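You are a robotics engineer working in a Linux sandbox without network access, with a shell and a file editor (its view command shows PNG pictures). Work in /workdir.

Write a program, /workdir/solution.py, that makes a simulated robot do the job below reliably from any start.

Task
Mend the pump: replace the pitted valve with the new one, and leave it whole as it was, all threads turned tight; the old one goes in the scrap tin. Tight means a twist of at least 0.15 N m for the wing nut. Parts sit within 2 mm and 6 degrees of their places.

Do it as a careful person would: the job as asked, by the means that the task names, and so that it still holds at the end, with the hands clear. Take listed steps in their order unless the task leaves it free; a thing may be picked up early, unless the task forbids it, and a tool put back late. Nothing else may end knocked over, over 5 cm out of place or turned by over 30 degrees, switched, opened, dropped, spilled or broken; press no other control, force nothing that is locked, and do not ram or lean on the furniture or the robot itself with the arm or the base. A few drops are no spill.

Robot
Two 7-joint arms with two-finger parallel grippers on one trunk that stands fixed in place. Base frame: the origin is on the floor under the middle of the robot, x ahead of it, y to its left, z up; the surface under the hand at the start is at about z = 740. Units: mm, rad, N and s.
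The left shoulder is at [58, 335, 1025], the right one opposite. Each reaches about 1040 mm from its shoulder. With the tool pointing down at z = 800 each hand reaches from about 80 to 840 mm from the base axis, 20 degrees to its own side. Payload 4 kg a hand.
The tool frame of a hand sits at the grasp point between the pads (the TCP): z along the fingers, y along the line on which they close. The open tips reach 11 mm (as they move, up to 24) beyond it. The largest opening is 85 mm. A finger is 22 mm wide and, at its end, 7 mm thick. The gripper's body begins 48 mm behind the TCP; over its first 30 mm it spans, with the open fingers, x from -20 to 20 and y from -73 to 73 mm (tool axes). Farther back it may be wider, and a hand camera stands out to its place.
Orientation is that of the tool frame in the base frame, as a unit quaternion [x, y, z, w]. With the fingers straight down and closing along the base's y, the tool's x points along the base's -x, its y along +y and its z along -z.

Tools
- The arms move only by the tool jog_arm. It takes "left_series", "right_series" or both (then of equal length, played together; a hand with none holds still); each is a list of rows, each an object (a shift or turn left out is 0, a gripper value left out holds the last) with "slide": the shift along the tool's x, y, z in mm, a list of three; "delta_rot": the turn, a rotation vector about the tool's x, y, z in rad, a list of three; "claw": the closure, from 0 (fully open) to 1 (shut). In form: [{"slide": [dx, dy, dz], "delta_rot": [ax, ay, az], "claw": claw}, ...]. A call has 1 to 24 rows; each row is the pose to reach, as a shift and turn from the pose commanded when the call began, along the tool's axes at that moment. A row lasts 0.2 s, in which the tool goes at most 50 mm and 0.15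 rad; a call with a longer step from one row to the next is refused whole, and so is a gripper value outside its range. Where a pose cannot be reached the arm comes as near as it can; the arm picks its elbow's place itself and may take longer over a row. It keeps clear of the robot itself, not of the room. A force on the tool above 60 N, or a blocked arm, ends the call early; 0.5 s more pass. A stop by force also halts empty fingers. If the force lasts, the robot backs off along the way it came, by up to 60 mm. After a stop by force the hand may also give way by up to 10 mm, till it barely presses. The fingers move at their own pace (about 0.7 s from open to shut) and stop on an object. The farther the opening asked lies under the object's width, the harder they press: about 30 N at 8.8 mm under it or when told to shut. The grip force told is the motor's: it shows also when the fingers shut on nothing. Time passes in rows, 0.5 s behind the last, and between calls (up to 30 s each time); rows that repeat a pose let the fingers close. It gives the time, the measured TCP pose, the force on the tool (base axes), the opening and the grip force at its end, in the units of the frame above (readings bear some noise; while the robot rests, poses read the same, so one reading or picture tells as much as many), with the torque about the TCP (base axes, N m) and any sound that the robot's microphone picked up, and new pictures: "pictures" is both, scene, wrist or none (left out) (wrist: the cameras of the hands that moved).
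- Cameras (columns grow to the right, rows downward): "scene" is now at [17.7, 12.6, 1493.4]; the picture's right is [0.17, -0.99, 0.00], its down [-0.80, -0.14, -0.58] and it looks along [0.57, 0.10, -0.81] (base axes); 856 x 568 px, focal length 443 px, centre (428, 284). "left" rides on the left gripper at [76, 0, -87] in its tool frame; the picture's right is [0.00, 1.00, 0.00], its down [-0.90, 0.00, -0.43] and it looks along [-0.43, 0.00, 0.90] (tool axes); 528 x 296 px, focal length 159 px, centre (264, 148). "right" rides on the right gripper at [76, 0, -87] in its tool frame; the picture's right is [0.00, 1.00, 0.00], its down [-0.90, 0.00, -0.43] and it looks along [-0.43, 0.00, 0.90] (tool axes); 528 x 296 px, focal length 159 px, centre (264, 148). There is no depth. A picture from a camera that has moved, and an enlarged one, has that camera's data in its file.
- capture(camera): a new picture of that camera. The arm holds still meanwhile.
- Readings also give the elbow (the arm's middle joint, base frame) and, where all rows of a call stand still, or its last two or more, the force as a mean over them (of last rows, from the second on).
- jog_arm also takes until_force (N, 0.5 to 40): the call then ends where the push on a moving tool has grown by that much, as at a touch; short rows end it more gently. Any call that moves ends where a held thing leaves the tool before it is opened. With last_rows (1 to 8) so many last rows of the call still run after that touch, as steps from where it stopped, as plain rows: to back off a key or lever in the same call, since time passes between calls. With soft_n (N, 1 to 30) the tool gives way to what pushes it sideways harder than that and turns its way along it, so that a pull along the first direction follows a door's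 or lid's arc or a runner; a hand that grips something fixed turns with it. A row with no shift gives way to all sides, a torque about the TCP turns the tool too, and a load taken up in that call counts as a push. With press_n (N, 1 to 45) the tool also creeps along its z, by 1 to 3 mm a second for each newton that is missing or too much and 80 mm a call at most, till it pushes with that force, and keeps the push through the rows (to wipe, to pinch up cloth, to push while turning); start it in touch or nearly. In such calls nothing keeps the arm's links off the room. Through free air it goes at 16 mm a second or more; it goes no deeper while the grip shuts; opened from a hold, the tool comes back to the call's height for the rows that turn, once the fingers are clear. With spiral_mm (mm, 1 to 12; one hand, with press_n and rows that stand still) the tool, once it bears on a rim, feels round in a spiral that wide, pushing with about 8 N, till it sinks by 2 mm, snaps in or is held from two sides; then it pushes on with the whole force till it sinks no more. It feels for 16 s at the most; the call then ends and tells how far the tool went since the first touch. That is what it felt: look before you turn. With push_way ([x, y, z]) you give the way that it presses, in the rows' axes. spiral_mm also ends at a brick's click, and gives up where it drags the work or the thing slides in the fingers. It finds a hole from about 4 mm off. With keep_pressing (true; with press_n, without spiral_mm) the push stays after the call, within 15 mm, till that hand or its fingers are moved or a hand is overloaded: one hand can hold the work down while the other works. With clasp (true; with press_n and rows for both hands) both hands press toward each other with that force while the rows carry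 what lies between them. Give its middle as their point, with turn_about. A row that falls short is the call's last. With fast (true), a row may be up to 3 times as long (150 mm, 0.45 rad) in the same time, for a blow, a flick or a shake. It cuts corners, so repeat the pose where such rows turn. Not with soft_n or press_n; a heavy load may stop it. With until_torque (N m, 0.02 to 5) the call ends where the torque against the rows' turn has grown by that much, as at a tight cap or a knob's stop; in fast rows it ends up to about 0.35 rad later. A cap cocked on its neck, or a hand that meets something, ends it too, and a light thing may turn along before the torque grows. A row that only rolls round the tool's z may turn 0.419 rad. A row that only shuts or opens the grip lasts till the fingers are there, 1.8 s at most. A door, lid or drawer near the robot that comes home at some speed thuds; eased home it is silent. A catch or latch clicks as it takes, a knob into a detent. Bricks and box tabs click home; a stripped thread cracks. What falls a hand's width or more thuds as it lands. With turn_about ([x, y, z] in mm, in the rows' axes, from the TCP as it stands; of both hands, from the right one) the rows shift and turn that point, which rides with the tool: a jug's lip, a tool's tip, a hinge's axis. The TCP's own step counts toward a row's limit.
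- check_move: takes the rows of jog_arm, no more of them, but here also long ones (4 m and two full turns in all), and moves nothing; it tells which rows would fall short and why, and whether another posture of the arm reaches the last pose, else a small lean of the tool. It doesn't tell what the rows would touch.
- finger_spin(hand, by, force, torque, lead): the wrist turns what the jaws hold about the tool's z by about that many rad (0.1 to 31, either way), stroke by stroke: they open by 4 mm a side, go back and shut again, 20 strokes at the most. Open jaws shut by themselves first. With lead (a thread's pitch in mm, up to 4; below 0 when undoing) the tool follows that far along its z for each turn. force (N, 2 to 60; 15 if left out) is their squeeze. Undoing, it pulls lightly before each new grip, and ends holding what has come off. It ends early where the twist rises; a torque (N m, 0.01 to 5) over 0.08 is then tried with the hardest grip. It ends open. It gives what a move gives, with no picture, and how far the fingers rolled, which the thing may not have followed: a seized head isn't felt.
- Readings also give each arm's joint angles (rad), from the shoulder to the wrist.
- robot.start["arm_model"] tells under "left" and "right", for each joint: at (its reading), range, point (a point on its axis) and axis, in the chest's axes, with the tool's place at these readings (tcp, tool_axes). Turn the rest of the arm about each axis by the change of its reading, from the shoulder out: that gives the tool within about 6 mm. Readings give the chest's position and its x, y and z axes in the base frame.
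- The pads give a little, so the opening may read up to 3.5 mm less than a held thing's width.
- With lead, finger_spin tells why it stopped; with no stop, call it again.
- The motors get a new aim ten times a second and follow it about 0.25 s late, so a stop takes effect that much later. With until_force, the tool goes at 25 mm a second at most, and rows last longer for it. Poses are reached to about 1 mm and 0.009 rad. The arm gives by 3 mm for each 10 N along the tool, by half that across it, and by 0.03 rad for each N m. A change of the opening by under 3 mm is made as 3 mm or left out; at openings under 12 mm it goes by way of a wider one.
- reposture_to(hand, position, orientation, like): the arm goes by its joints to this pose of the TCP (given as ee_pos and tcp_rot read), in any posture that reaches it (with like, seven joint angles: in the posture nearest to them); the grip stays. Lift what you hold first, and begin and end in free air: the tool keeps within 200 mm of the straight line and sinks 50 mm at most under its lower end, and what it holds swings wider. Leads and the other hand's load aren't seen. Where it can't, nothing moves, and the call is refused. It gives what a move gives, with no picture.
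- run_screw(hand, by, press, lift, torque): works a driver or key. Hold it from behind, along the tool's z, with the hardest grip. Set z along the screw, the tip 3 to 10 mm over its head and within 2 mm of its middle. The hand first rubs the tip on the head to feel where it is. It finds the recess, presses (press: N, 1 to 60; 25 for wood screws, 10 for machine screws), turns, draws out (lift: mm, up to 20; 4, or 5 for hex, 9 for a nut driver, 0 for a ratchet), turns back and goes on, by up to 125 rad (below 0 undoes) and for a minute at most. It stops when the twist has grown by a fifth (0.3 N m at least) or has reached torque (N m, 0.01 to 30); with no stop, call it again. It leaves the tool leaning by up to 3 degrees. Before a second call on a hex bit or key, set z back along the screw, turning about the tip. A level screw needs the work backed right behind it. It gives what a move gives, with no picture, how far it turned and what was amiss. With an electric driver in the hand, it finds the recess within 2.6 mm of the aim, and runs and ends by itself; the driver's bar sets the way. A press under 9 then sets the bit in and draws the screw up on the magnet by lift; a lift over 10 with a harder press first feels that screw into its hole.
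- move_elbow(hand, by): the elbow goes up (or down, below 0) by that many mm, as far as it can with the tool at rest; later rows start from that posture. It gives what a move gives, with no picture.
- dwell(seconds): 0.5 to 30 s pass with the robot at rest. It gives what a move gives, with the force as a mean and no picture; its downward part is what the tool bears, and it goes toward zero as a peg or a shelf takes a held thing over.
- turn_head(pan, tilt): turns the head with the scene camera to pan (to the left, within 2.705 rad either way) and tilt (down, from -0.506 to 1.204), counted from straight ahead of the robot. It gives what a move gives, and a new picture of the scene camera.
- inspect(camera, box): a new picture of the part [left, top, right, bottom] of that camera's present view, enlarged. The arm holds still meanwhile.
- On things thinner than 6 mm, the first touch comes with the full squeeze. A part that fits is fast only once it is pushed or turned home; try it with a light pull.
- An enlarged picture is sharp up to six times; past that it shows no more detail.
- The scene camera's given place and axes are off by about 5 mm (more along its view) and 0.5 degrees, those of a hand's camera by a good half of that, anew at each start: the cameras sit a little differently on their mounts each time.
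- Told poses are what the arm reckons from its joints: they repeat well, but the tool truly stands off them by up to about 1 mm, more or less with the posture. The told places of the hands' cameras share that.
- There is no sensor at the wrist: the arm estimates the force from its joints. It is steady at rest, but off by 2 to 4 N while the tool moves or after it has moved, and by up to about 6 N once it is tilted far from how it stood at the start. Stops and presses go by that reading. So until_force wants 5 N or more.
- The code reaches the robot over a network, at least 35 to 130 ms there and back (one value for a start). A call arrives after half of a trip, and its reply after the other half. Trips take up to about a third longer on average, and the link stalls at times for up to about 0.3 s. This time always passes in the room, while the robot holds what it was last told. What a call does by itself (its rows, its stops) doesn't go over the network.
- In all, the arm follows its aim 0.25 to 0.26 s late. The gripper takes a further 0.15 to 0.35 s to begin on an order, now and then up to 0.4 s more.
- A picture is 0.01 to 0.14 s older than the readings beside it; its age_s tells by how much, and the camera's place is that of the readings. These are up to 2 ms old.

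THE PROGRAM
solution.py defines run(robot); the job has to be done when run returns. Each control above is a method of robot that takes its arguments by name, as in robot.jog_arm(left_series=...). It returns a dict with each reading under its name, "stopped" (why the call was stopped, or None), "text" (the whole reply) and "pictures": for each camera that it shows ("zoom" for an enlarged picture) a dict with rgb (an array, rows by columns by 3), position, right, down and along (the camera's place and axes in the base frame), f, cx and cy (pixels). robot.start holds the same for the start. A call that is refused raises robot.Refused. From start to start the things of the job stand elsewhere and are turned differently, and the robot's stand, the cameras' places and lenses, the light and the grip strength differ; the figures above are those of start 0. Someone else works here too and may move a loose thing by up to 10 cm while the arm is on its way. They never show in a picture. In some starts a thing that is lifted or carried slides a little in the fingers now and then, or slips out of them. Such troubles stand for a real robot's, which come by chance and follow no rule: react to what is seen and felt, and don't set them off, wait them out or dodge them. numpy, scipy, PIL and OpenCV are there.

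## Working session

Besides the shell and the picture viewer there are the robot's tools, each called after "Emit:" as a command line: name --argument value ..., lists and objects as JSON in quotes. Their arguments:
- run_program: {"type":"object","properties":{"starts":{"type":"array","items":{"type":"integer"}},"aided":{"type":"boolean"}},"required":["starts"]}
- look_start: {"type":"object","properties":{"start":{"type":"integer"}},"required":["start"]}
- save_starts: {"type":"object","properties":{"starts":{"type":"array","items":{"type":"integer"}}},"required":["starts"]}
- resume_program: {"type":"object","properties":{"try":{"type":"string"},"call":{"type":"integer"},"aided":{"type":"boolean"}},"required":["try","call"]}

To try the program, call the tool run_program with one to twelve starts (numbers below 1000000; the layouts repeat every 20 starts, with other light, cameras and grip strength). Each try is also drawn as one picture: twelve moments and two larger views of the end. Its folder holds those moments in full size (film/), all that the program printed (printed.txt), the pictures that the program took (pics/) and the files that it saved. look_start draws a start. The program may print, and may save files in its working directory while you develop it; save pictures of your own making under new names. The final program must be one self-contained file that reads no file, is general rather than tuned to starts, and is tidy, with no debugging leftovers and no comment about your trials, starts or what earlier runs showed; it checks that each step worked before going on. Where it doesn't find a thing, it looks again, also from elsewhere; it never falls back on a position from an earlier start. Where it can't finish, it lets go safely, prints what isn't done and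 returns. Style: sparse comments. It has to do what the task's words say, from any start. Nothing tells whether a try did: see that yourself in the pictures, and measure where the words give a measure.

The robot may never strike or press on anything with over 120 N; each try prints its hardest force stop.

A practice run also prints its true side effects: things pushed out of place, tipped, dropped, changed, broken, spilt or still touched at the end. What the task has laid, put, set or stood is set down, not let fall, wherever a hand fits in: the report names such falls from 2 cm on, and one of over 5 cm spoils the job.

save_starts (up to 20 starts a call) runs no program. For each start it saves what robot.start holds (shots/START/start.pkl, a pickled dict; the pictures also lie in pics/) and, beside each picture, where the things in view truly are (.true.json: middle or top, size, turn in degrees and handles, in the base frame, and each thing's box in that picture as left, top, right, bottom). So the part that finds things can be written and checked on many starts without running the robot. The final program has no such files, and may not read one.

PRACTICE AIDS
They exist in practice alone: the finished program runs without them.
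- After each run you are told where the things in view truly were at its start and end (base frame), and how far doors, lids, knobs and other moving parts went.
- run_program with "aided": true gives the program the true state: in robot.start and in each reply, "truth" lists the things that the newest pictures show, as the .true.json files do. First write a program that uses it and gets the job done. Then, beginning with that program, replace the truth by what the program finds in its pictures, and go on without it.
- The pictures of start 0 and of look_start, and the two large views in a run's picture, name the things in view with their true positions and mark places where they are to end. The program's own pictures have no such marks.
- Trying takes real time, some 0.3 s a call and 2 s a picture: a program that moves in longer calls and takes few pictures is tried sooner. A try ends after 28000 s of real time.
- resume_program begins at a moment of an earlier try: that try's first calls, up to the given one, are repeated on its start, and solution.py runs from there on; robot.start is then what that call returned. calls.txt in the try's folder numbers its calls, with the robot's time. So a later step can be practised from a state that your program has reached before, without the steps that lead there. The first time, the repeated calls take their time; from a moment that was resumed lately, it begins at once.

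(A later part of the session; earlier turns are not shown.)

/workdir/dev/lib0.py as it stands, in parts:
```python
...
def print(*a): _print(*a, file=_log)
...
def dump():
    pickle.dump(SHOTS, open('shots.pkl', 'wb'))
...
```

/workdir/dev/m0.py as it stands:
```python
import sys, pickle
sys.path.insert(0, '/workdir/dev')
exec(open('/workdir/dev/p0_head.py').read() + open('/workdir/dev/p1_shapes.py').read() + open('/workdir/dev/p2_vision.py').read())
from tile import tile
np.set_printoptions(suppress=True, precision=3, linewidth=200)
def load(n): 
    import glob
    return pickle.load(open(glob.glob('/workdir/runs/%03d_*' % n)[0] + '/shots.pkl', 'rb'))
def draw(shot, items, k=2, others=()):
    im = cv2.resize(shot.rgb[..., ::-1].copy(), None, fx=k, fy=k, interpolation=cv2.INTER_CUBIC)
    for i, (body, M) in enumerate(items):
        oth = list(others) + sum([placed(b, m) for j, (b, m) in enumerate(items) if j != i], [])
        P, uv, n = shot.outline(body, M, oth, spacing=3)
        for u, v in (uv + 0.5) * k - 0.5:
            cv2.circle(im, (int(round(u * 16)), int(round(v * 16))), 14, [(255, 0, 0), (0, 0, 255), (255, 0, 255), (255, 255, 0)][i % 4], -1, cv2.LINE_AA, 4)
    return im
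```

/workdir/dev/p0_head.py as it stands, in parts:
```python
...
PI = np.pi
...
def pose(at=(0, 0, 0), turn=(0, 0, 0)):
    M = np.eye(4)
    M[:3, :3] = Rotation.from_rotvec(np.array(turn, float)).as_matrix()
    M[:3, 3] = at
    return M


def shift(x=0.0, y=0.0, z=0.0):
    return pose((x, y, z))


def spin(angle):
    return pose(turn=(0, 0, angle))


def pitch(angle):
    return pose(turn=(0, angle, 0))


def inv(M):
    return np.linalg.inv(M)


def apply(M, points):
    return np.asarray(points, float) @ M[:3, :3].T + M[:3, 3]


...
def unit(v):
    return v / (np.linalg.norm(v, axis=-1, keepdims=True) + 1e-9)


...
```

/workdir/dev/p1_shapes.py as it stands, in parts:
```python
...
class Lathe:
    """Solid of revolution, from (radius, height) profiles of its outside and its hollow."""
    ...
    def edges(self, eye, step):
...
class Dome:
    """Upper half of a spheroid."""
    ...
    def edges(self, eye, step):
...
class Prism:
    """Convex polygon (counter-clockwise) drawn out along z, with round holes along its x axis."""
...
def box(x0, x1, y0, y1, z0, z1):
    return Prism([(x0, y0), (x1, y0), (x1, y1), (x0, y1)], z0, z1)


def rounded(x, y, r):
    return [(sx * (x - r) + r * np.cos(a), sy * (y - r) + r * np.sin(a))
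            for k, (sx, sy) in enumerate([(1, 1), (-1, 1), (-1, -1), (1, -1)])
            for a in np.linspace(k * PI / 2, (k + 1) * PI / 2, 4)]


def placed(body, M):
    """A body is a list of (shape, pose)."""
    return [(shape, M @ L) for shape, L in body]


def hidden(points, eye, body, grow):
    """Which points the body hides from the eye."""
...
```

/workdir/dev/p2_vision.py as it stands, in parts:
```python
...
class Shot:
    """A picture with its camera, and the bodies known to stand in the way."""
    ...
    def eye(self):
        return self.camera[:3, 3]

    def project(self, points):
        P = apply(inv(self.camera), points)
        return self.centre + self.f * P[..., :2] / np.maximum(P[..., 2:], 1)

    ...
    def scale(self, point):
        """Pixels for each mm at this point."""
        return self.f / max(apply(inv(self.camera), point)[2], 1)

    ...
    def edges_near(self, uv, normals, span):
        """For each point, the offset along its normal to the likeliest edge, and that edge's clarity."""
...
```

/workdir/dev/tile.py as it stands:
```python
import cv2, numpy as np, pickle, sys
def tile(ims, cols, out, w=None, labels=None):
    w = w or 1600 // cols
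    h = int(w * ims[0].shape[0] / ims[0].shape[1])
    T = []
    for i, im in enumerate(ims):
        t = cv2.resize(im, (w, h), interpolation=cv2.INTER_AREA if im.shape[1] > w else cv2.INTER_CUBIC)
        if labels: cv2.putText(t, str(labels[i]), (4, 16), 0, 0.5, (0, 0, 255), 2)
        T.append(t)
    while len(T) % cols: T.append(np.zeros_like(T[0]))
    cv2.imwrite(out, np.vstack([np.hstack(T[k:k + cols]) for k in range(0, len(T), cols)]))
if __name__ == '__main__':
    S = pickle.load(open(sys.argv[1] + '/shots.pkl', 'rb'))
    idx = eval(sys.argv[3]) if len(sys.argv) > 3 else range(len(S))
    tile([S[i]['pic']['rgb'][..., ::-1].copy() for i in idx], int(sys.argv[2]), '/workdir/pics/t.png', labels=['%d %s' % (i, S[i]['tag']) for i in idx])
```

View /workdir/pics/t9.png

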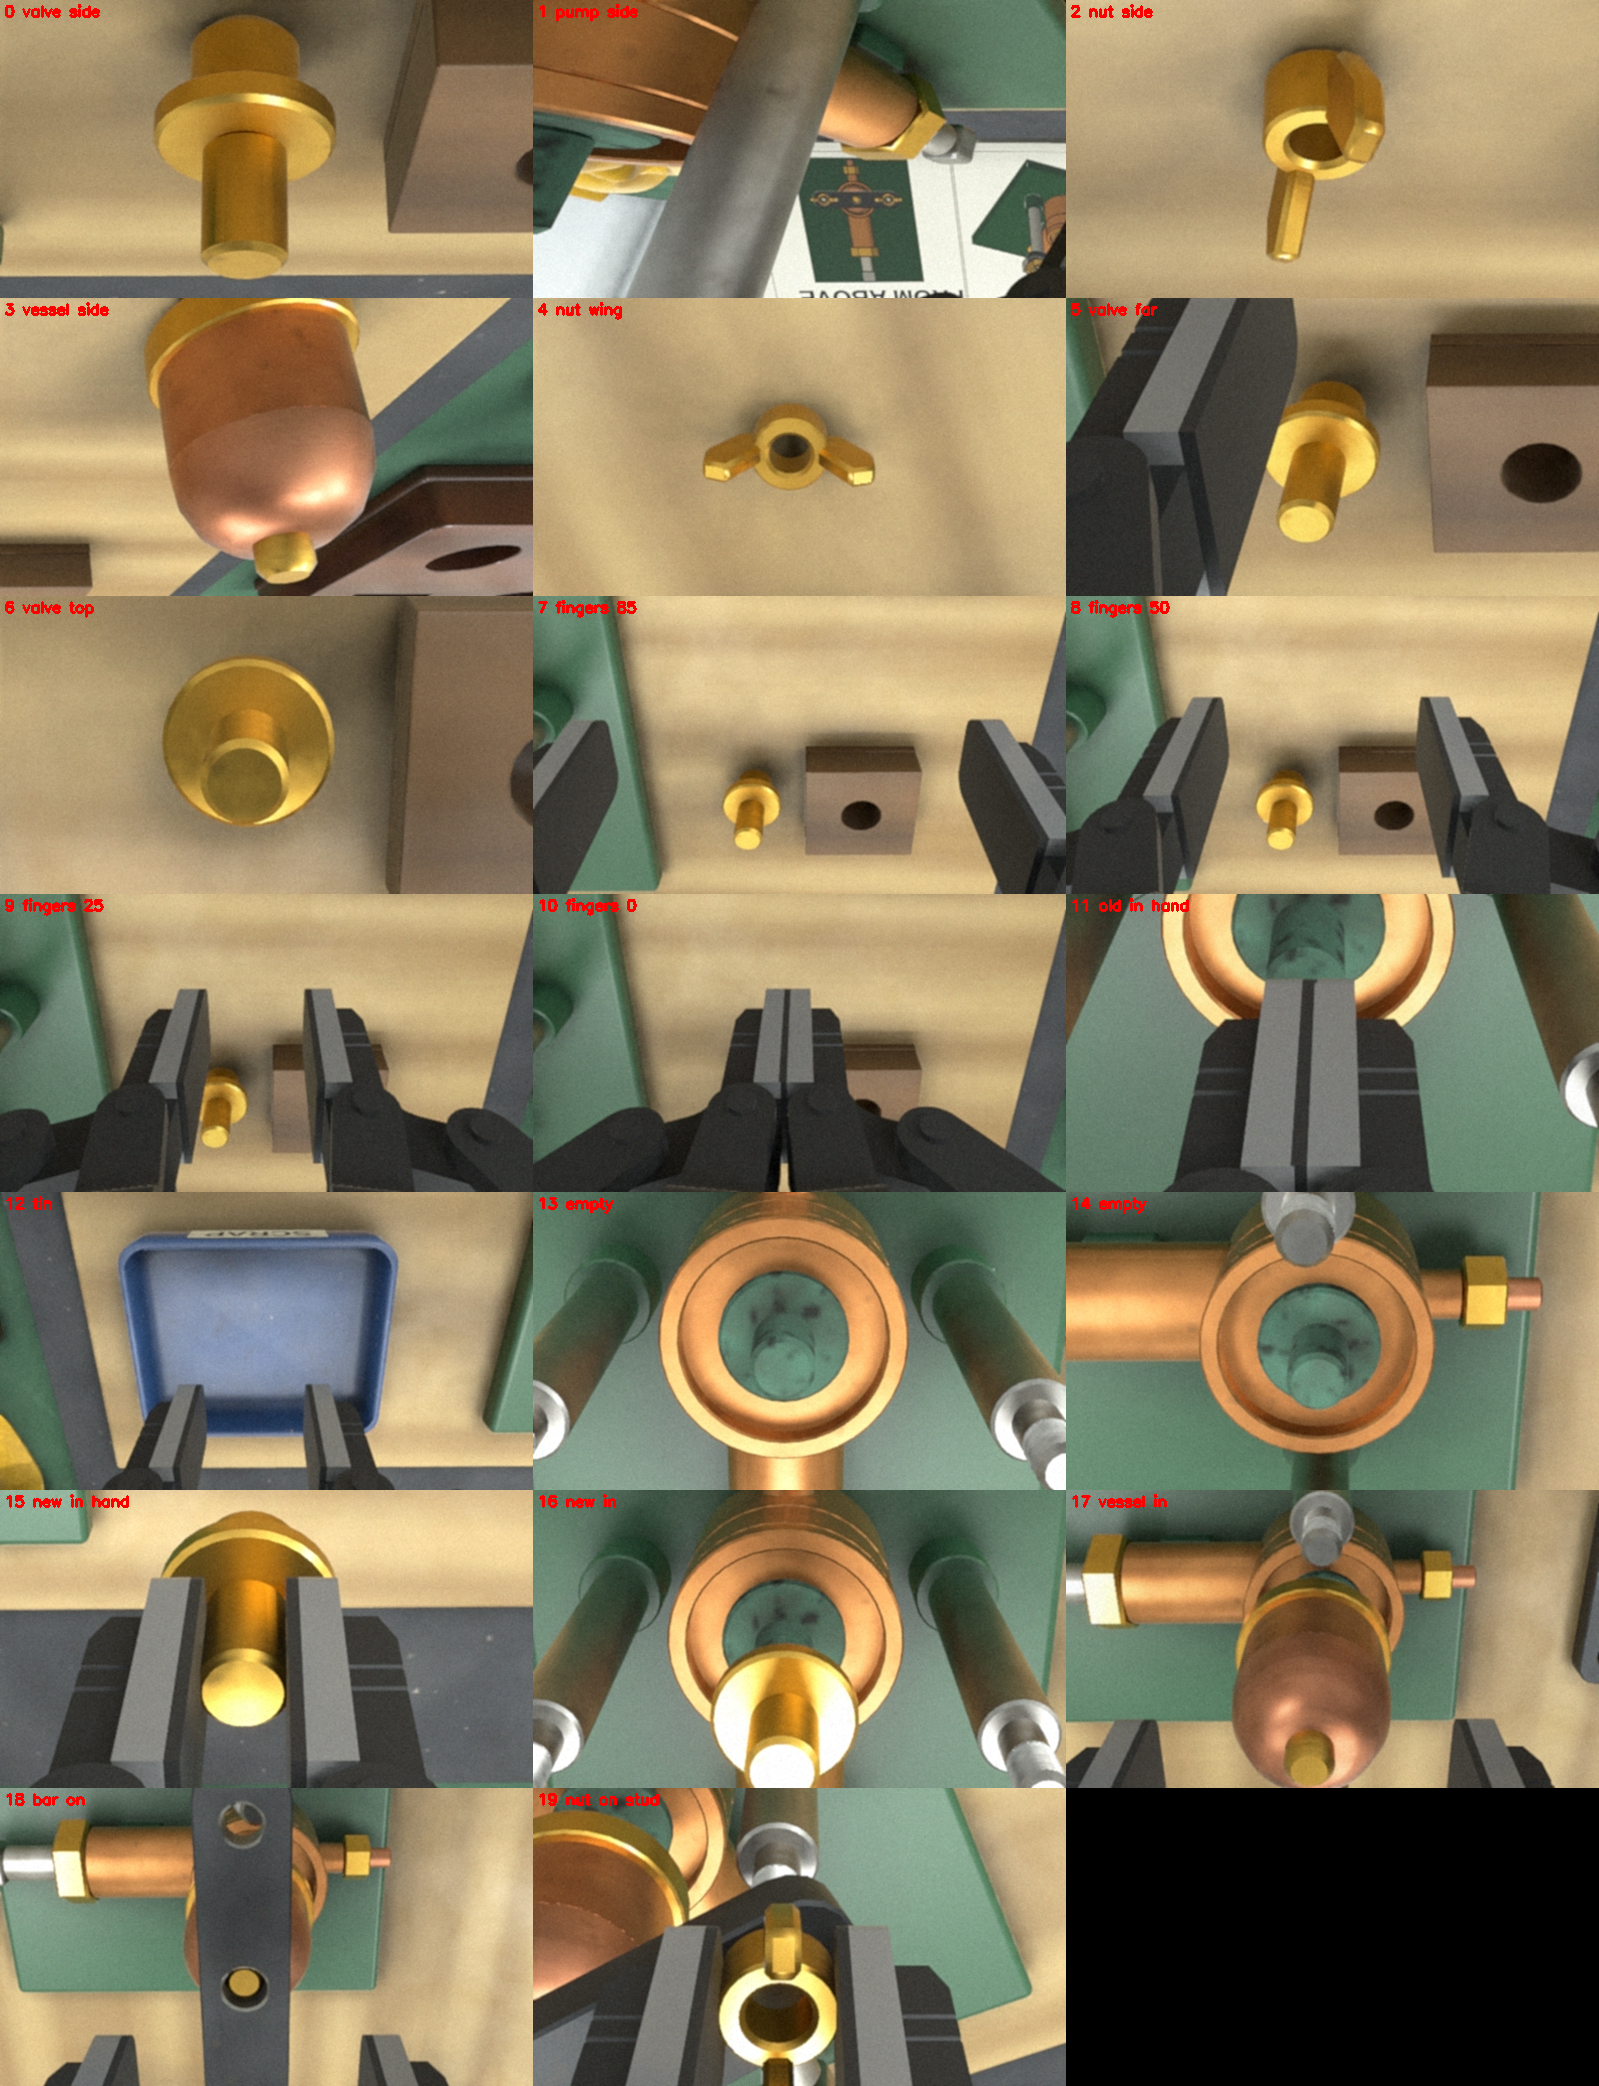

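View /workdir/pics/t10.png

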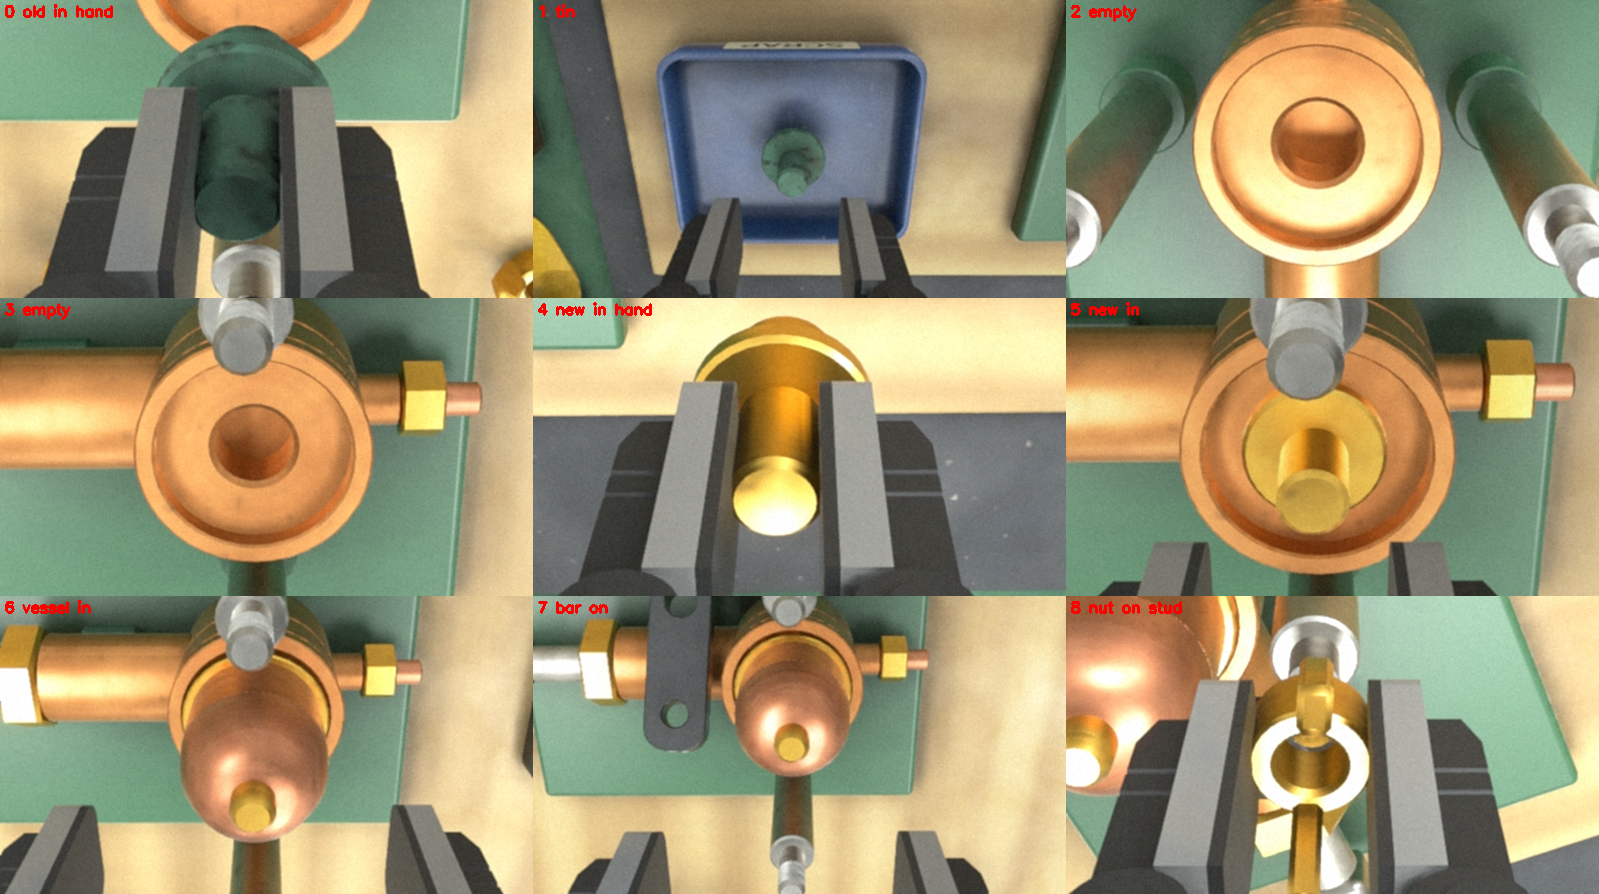

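```bash
cd /workdir; cat > dev/ba.py <<'E'
exec(open('/workdir/dev/m0.py').read())
import json, os
NOM = np.eye(4); NOM[:3,:3] = Rotation.from_matrix(np.array([[0,1,0],[-.9026,0,-.4305],[-.4305,0,.9026]]).T).as_matrix(); NOM[:3,3] = [76.3,0,-87.2]
D = dict(vf_r=8,vf_c=.8,vd_z0=13,vd_z1=17,vd_r=13,vd_c=.8,vs_r=6,vs_c=.8,
 af_r=20,af_h=7,af_c=.8,ab_r=18,ab_h=27,ad_h=21.5,ap_r=4.5,ap_c=.8,
 b_c=.7,b_r=8,bh_r=4.6,bh_c=.8,bm_r=4.9,
 n_r=8,n_h=11,n_c=.6,nb_r=4.2,nb_c=.8,w_t=2,w_x0=7,w_z0=1,w_x1=15,w_z1=9,w_x2=17,w_z2=19,w_x3=15.5,w_z3=21,w_x4=12,w_z4=21,w_x5=6,w_z5=11,
 p_h=10,p_r=25,p_z=62,p_c=.7,pr_r=21,pr_c=.8,pb_r=8.5,pb_c=.8,s_r=7,s_z=100,s_c=.6,t_r=4,t_c=1.1,sb_r=10,sb_z=18,
 c_r=14,c_z=35,c_x1=75,o_r=6,o_z=45,o_x1=35,
 f_t=7,f_rub=1.8,f_len=37.5,f_half=11,f_tip0=23.7,f_tip40=23,f_tip50=21.5,f_tip60=19.5,f_tip85=11,f_off=0,f_off85=0,
 mx=0,my=0,mz=0,ma=0,mb=0,mc=0,ox=0,oy=0,oz=0)
if os.path.exists('/workdir/dev/D.json'): D.update(json.load(open('/workdir/dev/D.json')))
I=np.eye(4); ALONGX=pitch(PI/2); STAND=pose(turn=(PI/2,0,0))
def valve(d):
    g=type('G',(),d)
    return [(Lathe([(g.vf_r-g.vf_c,0),(g.vf_r,g.vf_c),(g.vf_r,g.vd_z0)],rings=[(g.vf_r,g.vf_c)]),I),
            (Lathe([(g.vd_r-g.vd_c,g.vd_z0),(g.vd_r,g.vd_z0+g.vd_c),(g.vd_r,g.vd_z1-g.vd_c),(g.vd_r-g.vd_c,g.vd_z1)]),I),
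            (Lathe([(g.vs_r,g.vd_z1),(g.vs_r,36-g.vs_c),(g.vs_r-g.vs_c,36)]),I)]
def vessel(d):
    g=type('G',(),d)
    return [(Lathe([(g.af_r,g.af_c),(g.af_r,g.af_h-g.af_c),(g.af_r-g.af_c,g.af_h)]),I),(Lathe([(g.ab_r,g.af_h),(g.ab_r,g.ab_h)]),I),
            (Dome(g.ab_r,g.ad_h),shift(z=g.ab_h)),(Lathe([(g.ap_r,47.5),(g.ap_r,55-g.ap_c),(g.ap_r-g.ap_c,55)]),I)]
def bar(d):
    g=type('G',(),d)
    return [(Prism(rounded(53,11,g.b_r),g.b_c,10-g.b_c,[(-40,g.bh_r),(0,g.bm_r),(40,g.bh_r)],False),I)]
def nut(d):
    g=type('G',(),d)
    wing=Prism([(d['w_x%d'%i],d['w_z%d'%i]) for i in range(6)],-g.w_t,g.w_t)
    return [(Lathe([(g.n_r,g.n_c),(g.n_r,g.n_h-g.n_c),(g.n_r-g.n_c,g.n_h)],[(g.nb_r,0),(g.nb_r,g.n_h-g.nb_c),(g.nb_r+g.nb_c,g.n_h)]),I),(wing,STAND),(wing,spin(PI)@STAND)]
def pump(d):
    g=type('G',(),d)
    out=[(Prism(rounded(85,70,4),0,g.p_h,(),False),shift(30)),
     (Lathe([(g.p_r,g.p_h),(g.p_r,g.p_z-g.p_c),(g.p_r-g.p_c,g.p_z)],[(g.pb_r,40),(g.pb_r,56-g.pb_c),(g.pb_r+g.pb_c,56),(g.pr_r,56.01),(g.pr_r,g.p_z-g.pr_c),(g.pr_r+g.pr_c,g.p_z)]),I),
     (Lathe([(g.c_r,22),(g.c_r,g.c_x1)],rings=[]),shift(z=g.c_z)@ALONGX),(Lathe([(g.o_r,24),(g.o_r,g.o_x1)],rings=[]),shift(z=g.o_z)@pitch(-PI/2))]
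    for y in (-40,40):
        out+=[(Lathe([(g.s_r,g.sb_z),(g.s_r,g.s_z-g.s_c),(g.s_r-g.s_c,g.s_z)]),shift(y=y)),(Lathe([(g.t_r,g.s_z),(g.t_r,123-g.t_c),(g.t_r-g.t_c,123)]),shift(y=y)),(Lathe([(g.sb_r,g.p_h),(g.sb_r,g.sb_z)]),shift(y=y))]
    return out
def fingers(d,w):
    g=type('G',(),d)
    tip=np.interp(w,[0,25,40,50,60,85],[g.f_tip0,g.f_tip0,g.f_tip40,g.f_tip50,g.f_tip60,g.f_tip85])
    y=w/2+np.interp(w,[0,85],[g.f_off,g.f_off85]); out=[]
    for s in (0,PI):
        out+=[(box(-g.f_half,g.f_half,y,y+g.f_rub,tip-g.f_len,tip),spin(s)),(box(-g.f_half,g.f_half,y+g.f_rub,y+g.f_t,tip-g.f_len,tip),spin(s))]
    return out
def knuckles(w):
    tip=np.interp(w,[0,25,40,50,60,85],[23.7,23.7,23,21.5,19.5,11]); y=w/2; out=[]
    for s in (0,PI):
        out+=[(box(-8,8,y+7.5,y+16,tip-40,tip-3),spin(s)),(box(-15,15,y+1,y+26,-70,tip-39),spin(s))]
    return out
R_={n:load(n) for n in (3,7,8,9,10)}
FN=dict(valve=valve,vessel=vessel,bar=bar,nut=nut,pump=pump)
# instance name -> (model, base pose, free dofs)
INST=dict(P3=('pump',shift(515,0,755),''),V3=('vessel',shift(515,0,811),'xy'),B3=('bar',shift(515,0,859)@spin(PI/2),'xyc'),NL=('nut',shift(515,40,869)@spin(PI/2),'xyc'),NR=('nut',shift(515,-40,869)@spin(PI/2),'xyc'),
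 NV=('valve',shift(565,121,755),''),N1=('nut',shift(430,130,755),'xyc'),B1=('bar',shift(401,0,755)@spin(PI/2),'xyc'),V1=('vessel',shift(430,200,755),'xy'),OV=('valve',shift(515,0,798),'xy'),NV2=('valve',shift(515,0,798),'xy'),P8=('pump',shift(515,0,755),'xyc'))
OBS=[((3,i),['P3','V3','B3','NL','NR','NV']) for i in range(12)]+[((3,i),[]) for i in (12,13,14)]+[((3,15),['P3','B3','NL'])]
OBS+=[((8,1),['N1']),((8,4),['B1']),((8,5),['P8','V3']),((8,8),['V1'])]+[((8,i),['P8','OV','NV']) for i in (9,10,11,12)]
OBS+=[((9,0),['NV']),((9,2),['N1']),((9,3),['V1']),((9,4),['N1']),((9,5),['NV']),((9,6),['NV'])]+[((9,i),['NV']) for i in (7,8,9,10)]+[((9,13),['P8','OV']),((9,14),['P8','OV'])]
OBS+=[((10,2),['P8']),((10,3),['P8']),((10,5),['P8','NV2'])]
for k,(m,M,f) in INST.items():
    for c in f: D.setdefault(k+'_'+c,0.)
for (n,i),_ in OBS:
    for c in 'xyz': D.setdefault('s%d_%d_%s'%(n,i,c),0.)
SH={k:Shot(R_[k[0]][k[1]]['pic']) for k,_ in OBS}
def scene(d,key,names):
    s=R_[key[0]][key[1]]; T=np.eye(4); T[:3,:3]=s['R']; T[:3,3]=s['p']+[d['ox'],d['oy'],d['oz']]+np.array([d['s%d_%d_%s'%(*key,c)] for c in 'xyz'])
    sh=SH[key]; sh.camera=T@NOM@pose([d['mx'],d['my'],d['mz']],np.array([d['ma'],d['mb'],d['mc']])/100)
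    items=[(fingers(d,s['w']),T)]
    for k in names:
        m,M,f=INST[k]; v=lambda c:d.get(k+'_'+c,0)
        items.append((FN[m](d),shift(v('x'),v('y'))@M@spin(v('c')/20)))
    sh.screens=placed(knuckles(s['w']),T)
    return sh,items
def raw(sh,items,steps):
    P=[];T=[]
    for (body,M),step in zip(items,steps):
        for shape,L in placed(body,M):
            e=shape.edges(apply(inv(L),sh.eye),step); P.append(apply(L,e[:,:3])); T.append(e[:,3:]@L[:3,:3].T)
    return np.vstack(P),np.vstack(T)
def relevant(k,key,names):
    if k[0]=='s' and k[1].isdigit(): return k.startswith('s%d_%d_'%key)
    if k[0].isupper(): return k.split('_')[0] in names
    pre={'v':'valve','a':'vessel','b':'bar','n':'nut','w':'nut','p':'pump','s':'pump','t':'pump','c':'pump'}.get(k[0])
    if k.startswith('o_'): pre='pump'
    return pre is None or pre in [INST[n][0] for n in names]
def step(keys,span,sig):
    H=np.zeros((len(keys),)*2); b=np.zeros(len(keys)); tot=[]
    for key,names in OBS:
        sh,items=scene(D,key,names); steps=[6.03/sh.scale(M[:3,3]) for _,M in items]
        P,T=raw(sh,items,steps); uv=sh.project(P); al=sh.project(P+.1*T)-uv; n=unit(al)@[[0,1],[-1,0]]
        keep=(uv>3).all(1)&(uv<sh.size-4).all(1)&(apply(inv(sh.camera),P)[:,2]>20)
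        keep[keep]=~hidden(P[keep],sh.eye,sum([placed(*it) for it in items],[]),-.15)
        keep[keep]=~hidden(P[keep],sh.eye,sh.screens,0)
        off,cl=sh.edges_near(uv[keep],n[keep],span); J=np.zeros((keep.sum(),len(keys)))
        for j,k in enumerate(keys):
            if not relevant(k,key,names): continue
            for h in (1e-3,-1e-3):
                sh2,it2=scene({**D,k:D[k]+h},key,names); P2,_=raw(sh2,it2,steps)
                if len(P2)==len(P): J[:,j]=((sh2.project(P2)-uv)*n).sum(1)[keep]/h; break
        J[np.abs(J)>60]=0
        w=.2*cl**2/(1+(off/(.4*span))**2); H+=J.T*w@J; b+=J.T*w@off; tot.append((cl*np.exp(-(off/1.5)**2)).mean())
    s=np.array([sig(k) for k in keys]); x0=np.array([D[k] if (k[0]=='s' and k[1].isdigit()) else 0 for k in keys])
    dx=np.linalg.solve(H+np.diag(s**-2.),b-x0/s**2)
    for k,v in zip(keys,dx): D[k]=float(D[k]+v)
    print('span',span,'agree %.3f'%np.mean(tot),flush=True)
def save(): json.dump(D,open('/workdir/dev/D.json','w'))
def view(keys,cols=2):
    ims=[]
    for key,names in OBS:
        if key in keys: sh,items=scene(D,key,names); ims.append(draw(sh,items))
    tile(ims,cols,'/workdir/pics/t.png',w=1800//cols)
sig=lambda k:.2 if (k[0]=='s' and k[1].isdigit()) else 1.
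E
cat > /tmp/a.py <<'E'
exec(open('/workdir/dev/ba.py').read())
view([(3,0),(3,1),(3,13),(8,10),(9,0),(9,2),(9,3),(10,2)])
E
time python3 /tmp/a.py
```

```text
real	0m1.033s
user	0m1.032s
sys	0m0.202s
```

View /workdir/pics/t.png

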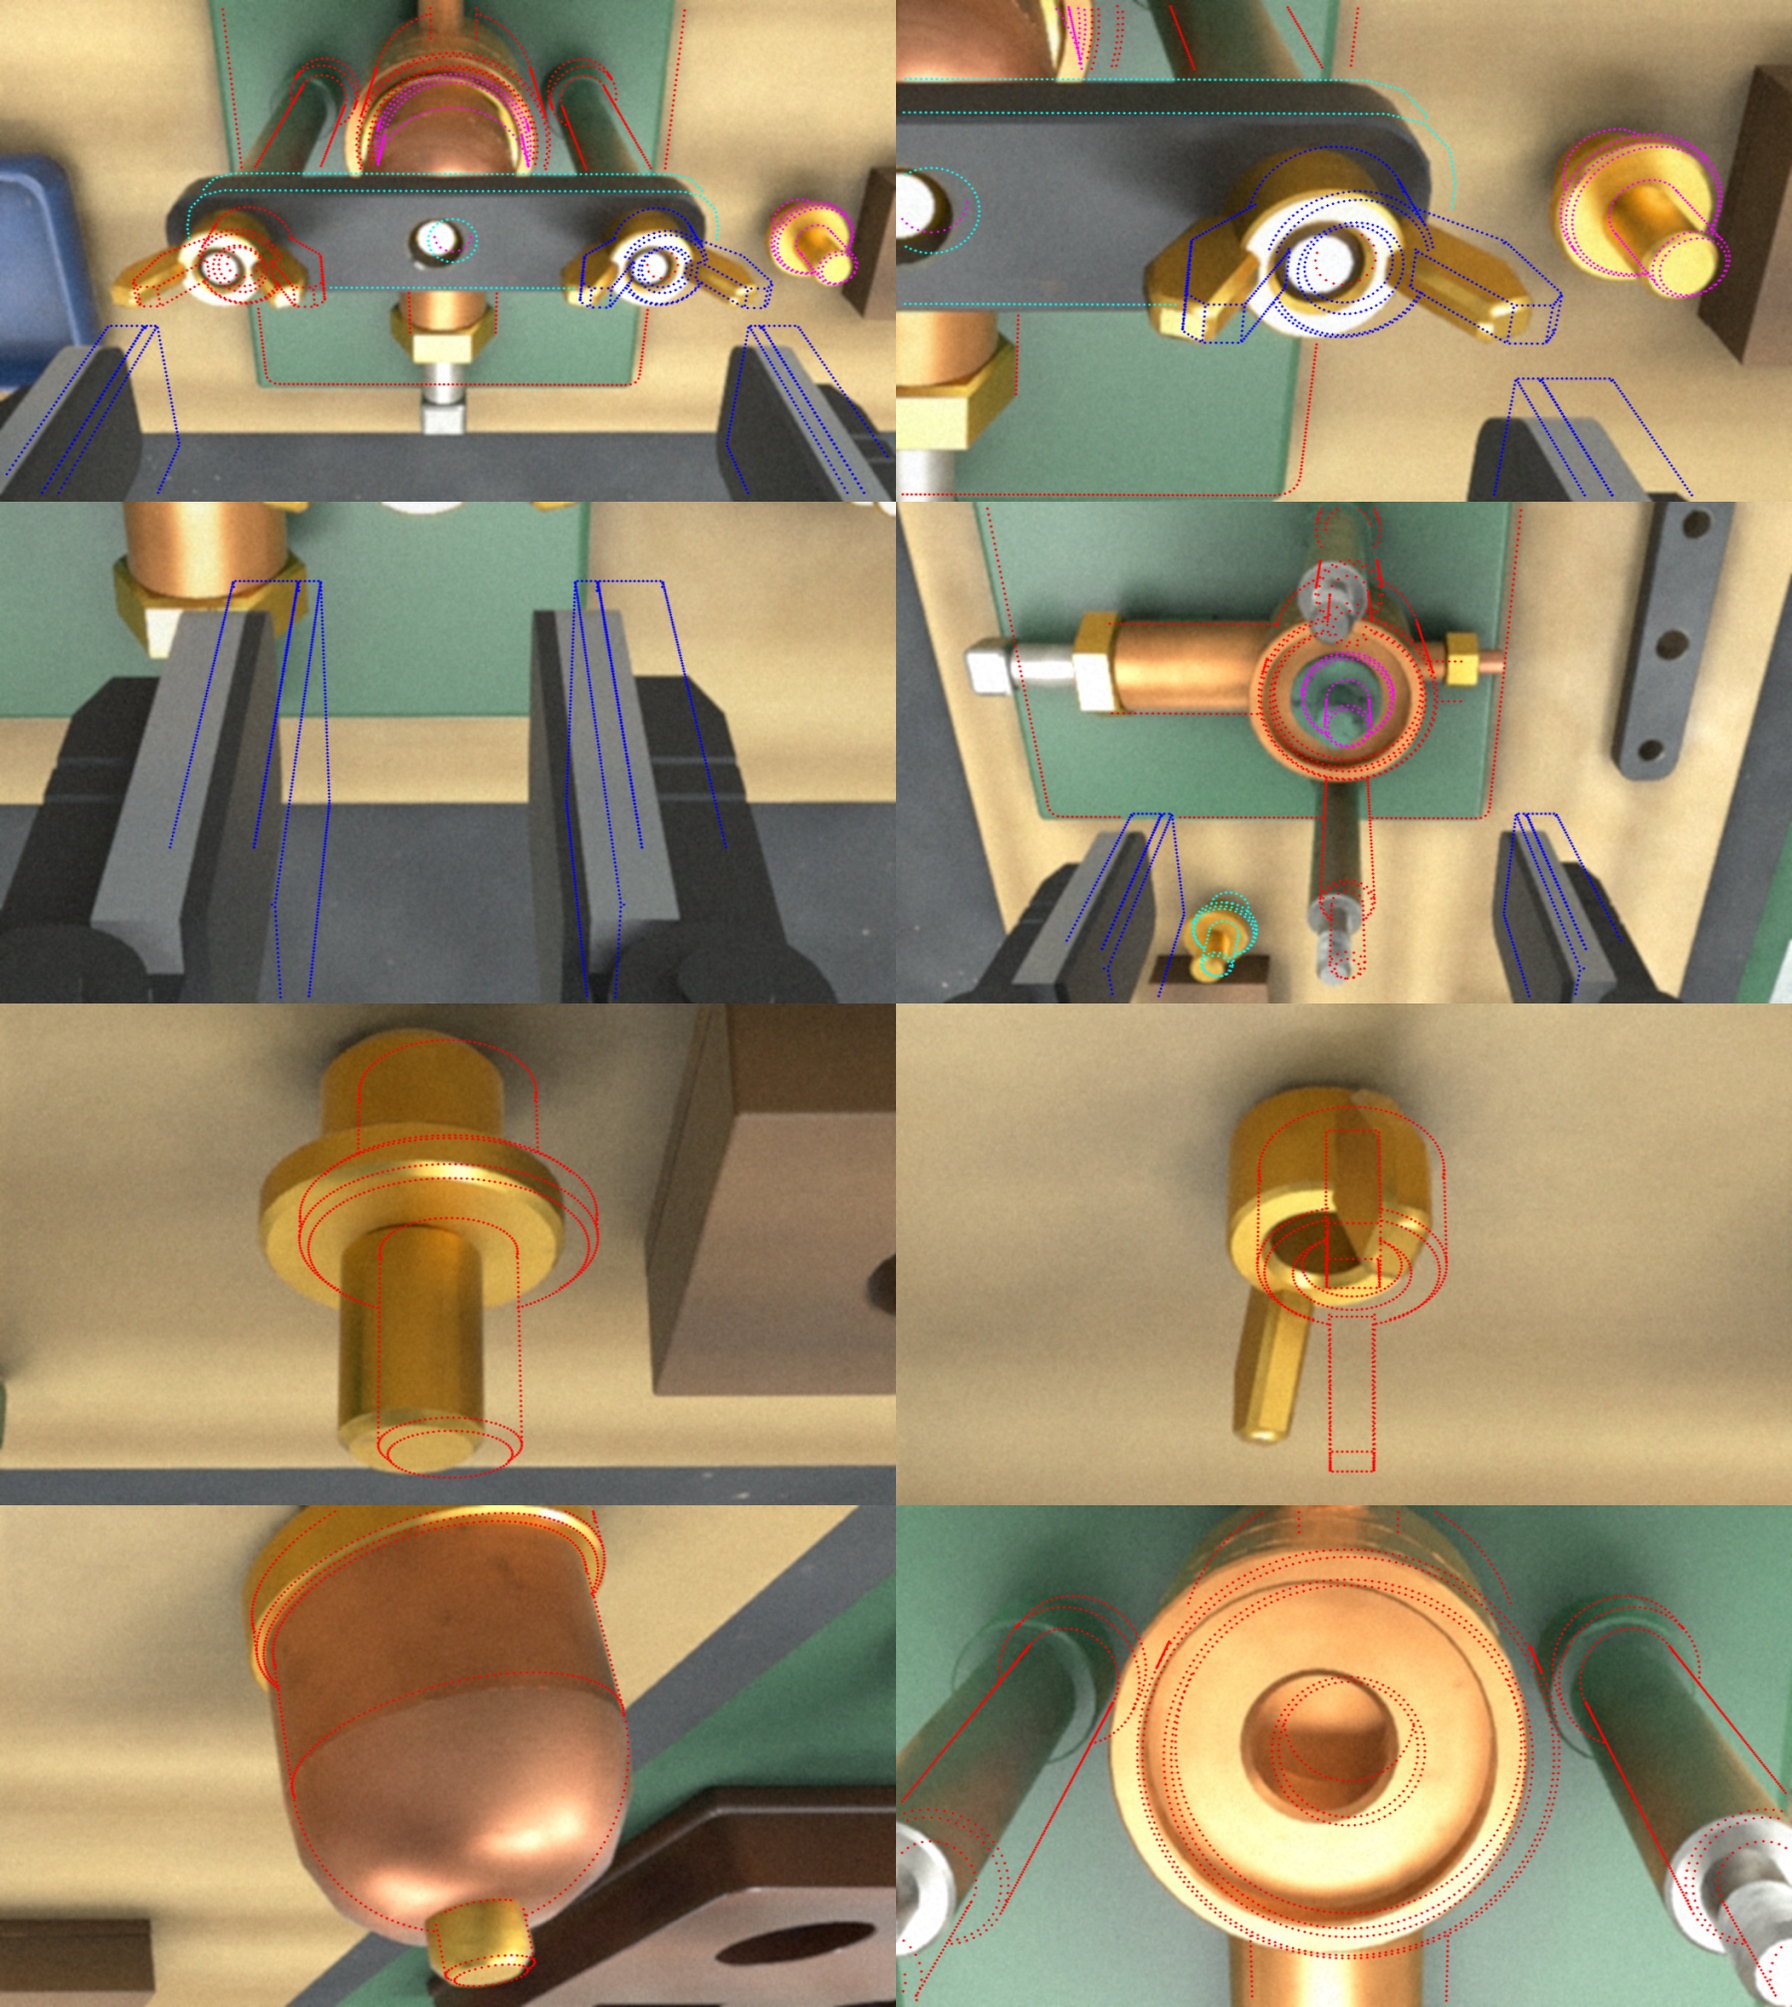

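```bash
cd /workdir; cat > /tmp/a.py <<'E'
exec(open('/workdir/dev/ba.py').read())
D.update(mx=3.2,f_tip0=19,f_tip40=18.3,f_tip50=17,f_tip60=15.5,f_tip85=7,N1_c=-4.,N1_x=-1,o_z=25,f_half=10.5,V1_y=1.5)
pos=['mx','my','mz','ma','mb','mc','ox','oy','oz']+[k for k in D if k[0].isupper()]+[k for k in D if k.startswith('f_')]
for s in (14,10,7): step(pos,s,sig)
allk=list(D)
for s in (6,4,3,3): step(allk,s,sig)
save()
print({k:round(v,2) for k,v in D.items()})
view([(3,0),(3,1),(3,13),(8,10),(9,0),(9,2),(9,3),(10,2)])
E
time python3 /tmp/a.py
```

```text
span 14 agree 0.232
span 10 agree 0.353
span 7 agree 0.404
span 6 agree 0.418
span 4 agree 0.543
span 3 agree 0.581
span 3 agree 0.600
{'vf_r': 7.91, 'vf_c': 1.64, 'vd_z0': 13.11, 'vd_z1': 17.73, 'vd_r': 12.98, 'vd_c': 0.64, 'vs_r': 5.98, 'vs_c': 0.95, 'af_r': 19.86, 'af_h': 7.92, 'af_c': -0.01, 'ab_r': 17.94, 'ab_h': 29.37, 'ad_h': 19.86, 'ap_r': 4.37, 'ap_c': 0.73, 'b_c': 0.7, 'b_r': 7.75, 'bh_r': 4.3, 'bh_c': 0.8, 'bm_r': 5.41, 'n_r': 8.02, 'n_h': 9.9, 'n_c': 0.47, 'nb_r': 4.29, 'nb_c': 0.8, 'w_t': 2.03, 'w_x0': 7.32, 'w_z0': 0.69, 'w_x1': 15.7, 'w_z1': 10.64, 'w_x2': 16.96, 'w_z2': 17.84, 'w_x3': 16.34, 'w_z3': 19.12, 'w_x4': 12.33, 'w_z4': 19.79, 'w_x5': 6.05, 'w_z5': 9.82, 'p_h': 9.26, 'p_r': 24.36, 'p_z': 61.74, 'p_c': 0.08, 'pr_r': 20.8, 'pr_c': 0.02, 'pb_r': 8.34, 'pb_c': 1.15, 's_r': 6.91, 's_z': 102.77, 's_c': 0.21, 't_r': 3.98, 't_c': 0.93, 'sb_r': 9.96, 'sb_z': 17.74, 'c_r': 13.9, 'c_z': 31.02, 'c_x1': 75.0, 'o_r': 5.9, 'o_z': 26.19, 'o_x1': 35.0, 'f_t': 6.75, 'f_rub': 1.65, 'f_len': 36.39, 'f_half': 10.78, 'f_tip0': 20.47, 'f_tip40': 19.23, 'f_tip50': 19.72, 'f_tip60': 17.8, 'f_tip85': 10.31, 'f_off': -0.17, 'f_off85': 0.04, 'mx': 3.74, 'my': 0.39, 'mz': 3.33, 'ma': 0.42, 'mb': -0.06, 'mc': 0.32, 'ox': 0.08, 'oy':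 -0.21, 'oz': 0.02, 'V3_x': -0.0, 'V3_y': -0.0, 'B3_x': 0.09, 'B3_y': 0.03, 'B3_c': 0.0, 'NL_x': 0.1, 'NL_y': 0.04, 'NL_c': -0.0, 'NR_x': 0.08, 'NR_y': 0.04, 'NR_c': -0.02, 'N1_x': -0.24, 'N1_y': 0.6, 'N1_c': -4.18, 'B1_x': -0.6, 'B1_y': -0.15, 'B1_c': 0.04, 'V1_x': 0.2, 'V1_y': 0.83, 'OV_x': -0.5, 'OV_y': -0.07, 'NV2_x': 0.2, 'NV2_y': -0.1, 'P8_x': -0.33, 'P8_y': -0.13, 'P8_c': 0.01, 's3_0_x': -0.19, 's3_0_y': -0.07, 's3_0_z': 0.01, 's3_1_x': -0.12, 's3_1_y': 0.02, 's3_1_z': 0.06, 's3_2_x': -0.14, 's3_2_y': -0.15, 's3_2_z': -0.02, 's3_3_x': -0.01, 's3_3_y': -0.14, 's3_3_z': 0.0, 's3_4_x': -0.01, 's3_4_y': -0.11, 's3_4_z': 0.0, 's3_5_x': 0.0, 's3_5_y': -0.05, 's3_5_z': -0.04, 's3_6_x': -0.1, 's3_6_y': 0.03, 's3_6_z': -0.08, 's3_7_x': -0.05, 's3_7_y': -0.04, 's3_7_z': -0.08, 's3_8_x': 0.01, 's3_8_y': 0.08, 's3_8_z': -0.09, 's3_9_x': -0.26, 's3_9_y': 0.23, 's3_9_z': -0.14, 's3_10_x': -0.24, 's3_10_y': 0.23, 's3_10_z': -0.23, 's3_11_x': -0.22, 's3_11_y': 0.33, 's3_11_z': -0.24, 's3_12_x': -0.0, 's3_12_y': 0.0, 's3_12_z': -0.0, 's3_13_x': -0.0, 's3_13_y': 0.0, 's3_13_z': 0.0, 's3_14_x': 0.0, 's3_14_y': 0.0, 's3_14_z': 0.0, 's3_15_x': 0.07, 's3_15_y': -0.1, 's3_15_z': 0.01, 's8_1_x': 0.01, 's8_1_y': 0.24, 's8_1_z': -0.0, 's8_4_x': -0.0, 's8_4_y': 0.0, 's8_4_z': -0.01, 's8_5_x': 0.17, 's8_5_y': -0.15, 's8_5_z': -0.06, 's8_8_x': -0.04, 's8_8_y': 0.26, 's8_8_z': 0.01, 's8_9_x': 0.02, 's8_9_y': 0.01, 's8_9_z': -0.02, 's8_10_x': 0.05, 's8_10_y': 0.02, 's8_10_z': 0.02, 's8_11_x': 0.22, 's8_11_y': -0.2, 's8_11_z': 0.15, 's8_12_x': 0.56, 's8_12_y': 0.41, 's8_12_z': 0.26, 's9_0_x': 0.21, 's9_0_y': -0.36, 's9_0_z': 0.3, 's9_2_x': -0.16, 's9_2_y': -0.09, 's9_2_z': -0.18, 's9_3_x': 0.04, 's9_3_y': -0.26, 's9_3_z': -0.13, 's9_4_x': 0.15, 's9_4_y': -0.14, 's9_4_z': -0.03, 's9_5_x': 0.01, 's9_5_y':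 0.01, 's9_5_z': 0.05, 's9_6_x': 0.14, 's9_6_y': 0.05, 's9_6_z': 0.14, 's9_7_x': -0.02, 's9_7_y': 0.02, 's9_7_z': -0.01, 's9_8_x': -0.02, 's9_8_y': 0.02, 's9_8_z': -0.02, 's9_9_x': -0.01, 's9_9_y': 0.05, 's9_9_z': -0.01, 's9_10_x': 0.0, 's9_10_y': 0.0, 's9_10_z': 0.0, 's9_13_x': 0.01, 's9_13_y': -0.01, 's9_13_z': 0.23, 's9_14_x': -0.33, 's9_14_y': 0.05, 's9_14_z': 0.05, 's10_2_x': 0.16, 's10_2_y': -0.22, 's10_2_z': 0.16, 's10_3_x': 0.11, 's10_3_y': -0.07, 's10_3_z': 0.03, 's10_5_x': -0.01, 's10_5_y': 0.12, 's10_5_z': -0.08}
real	1m12.130s
user	1m33.441s
sys	0m0.226s
```

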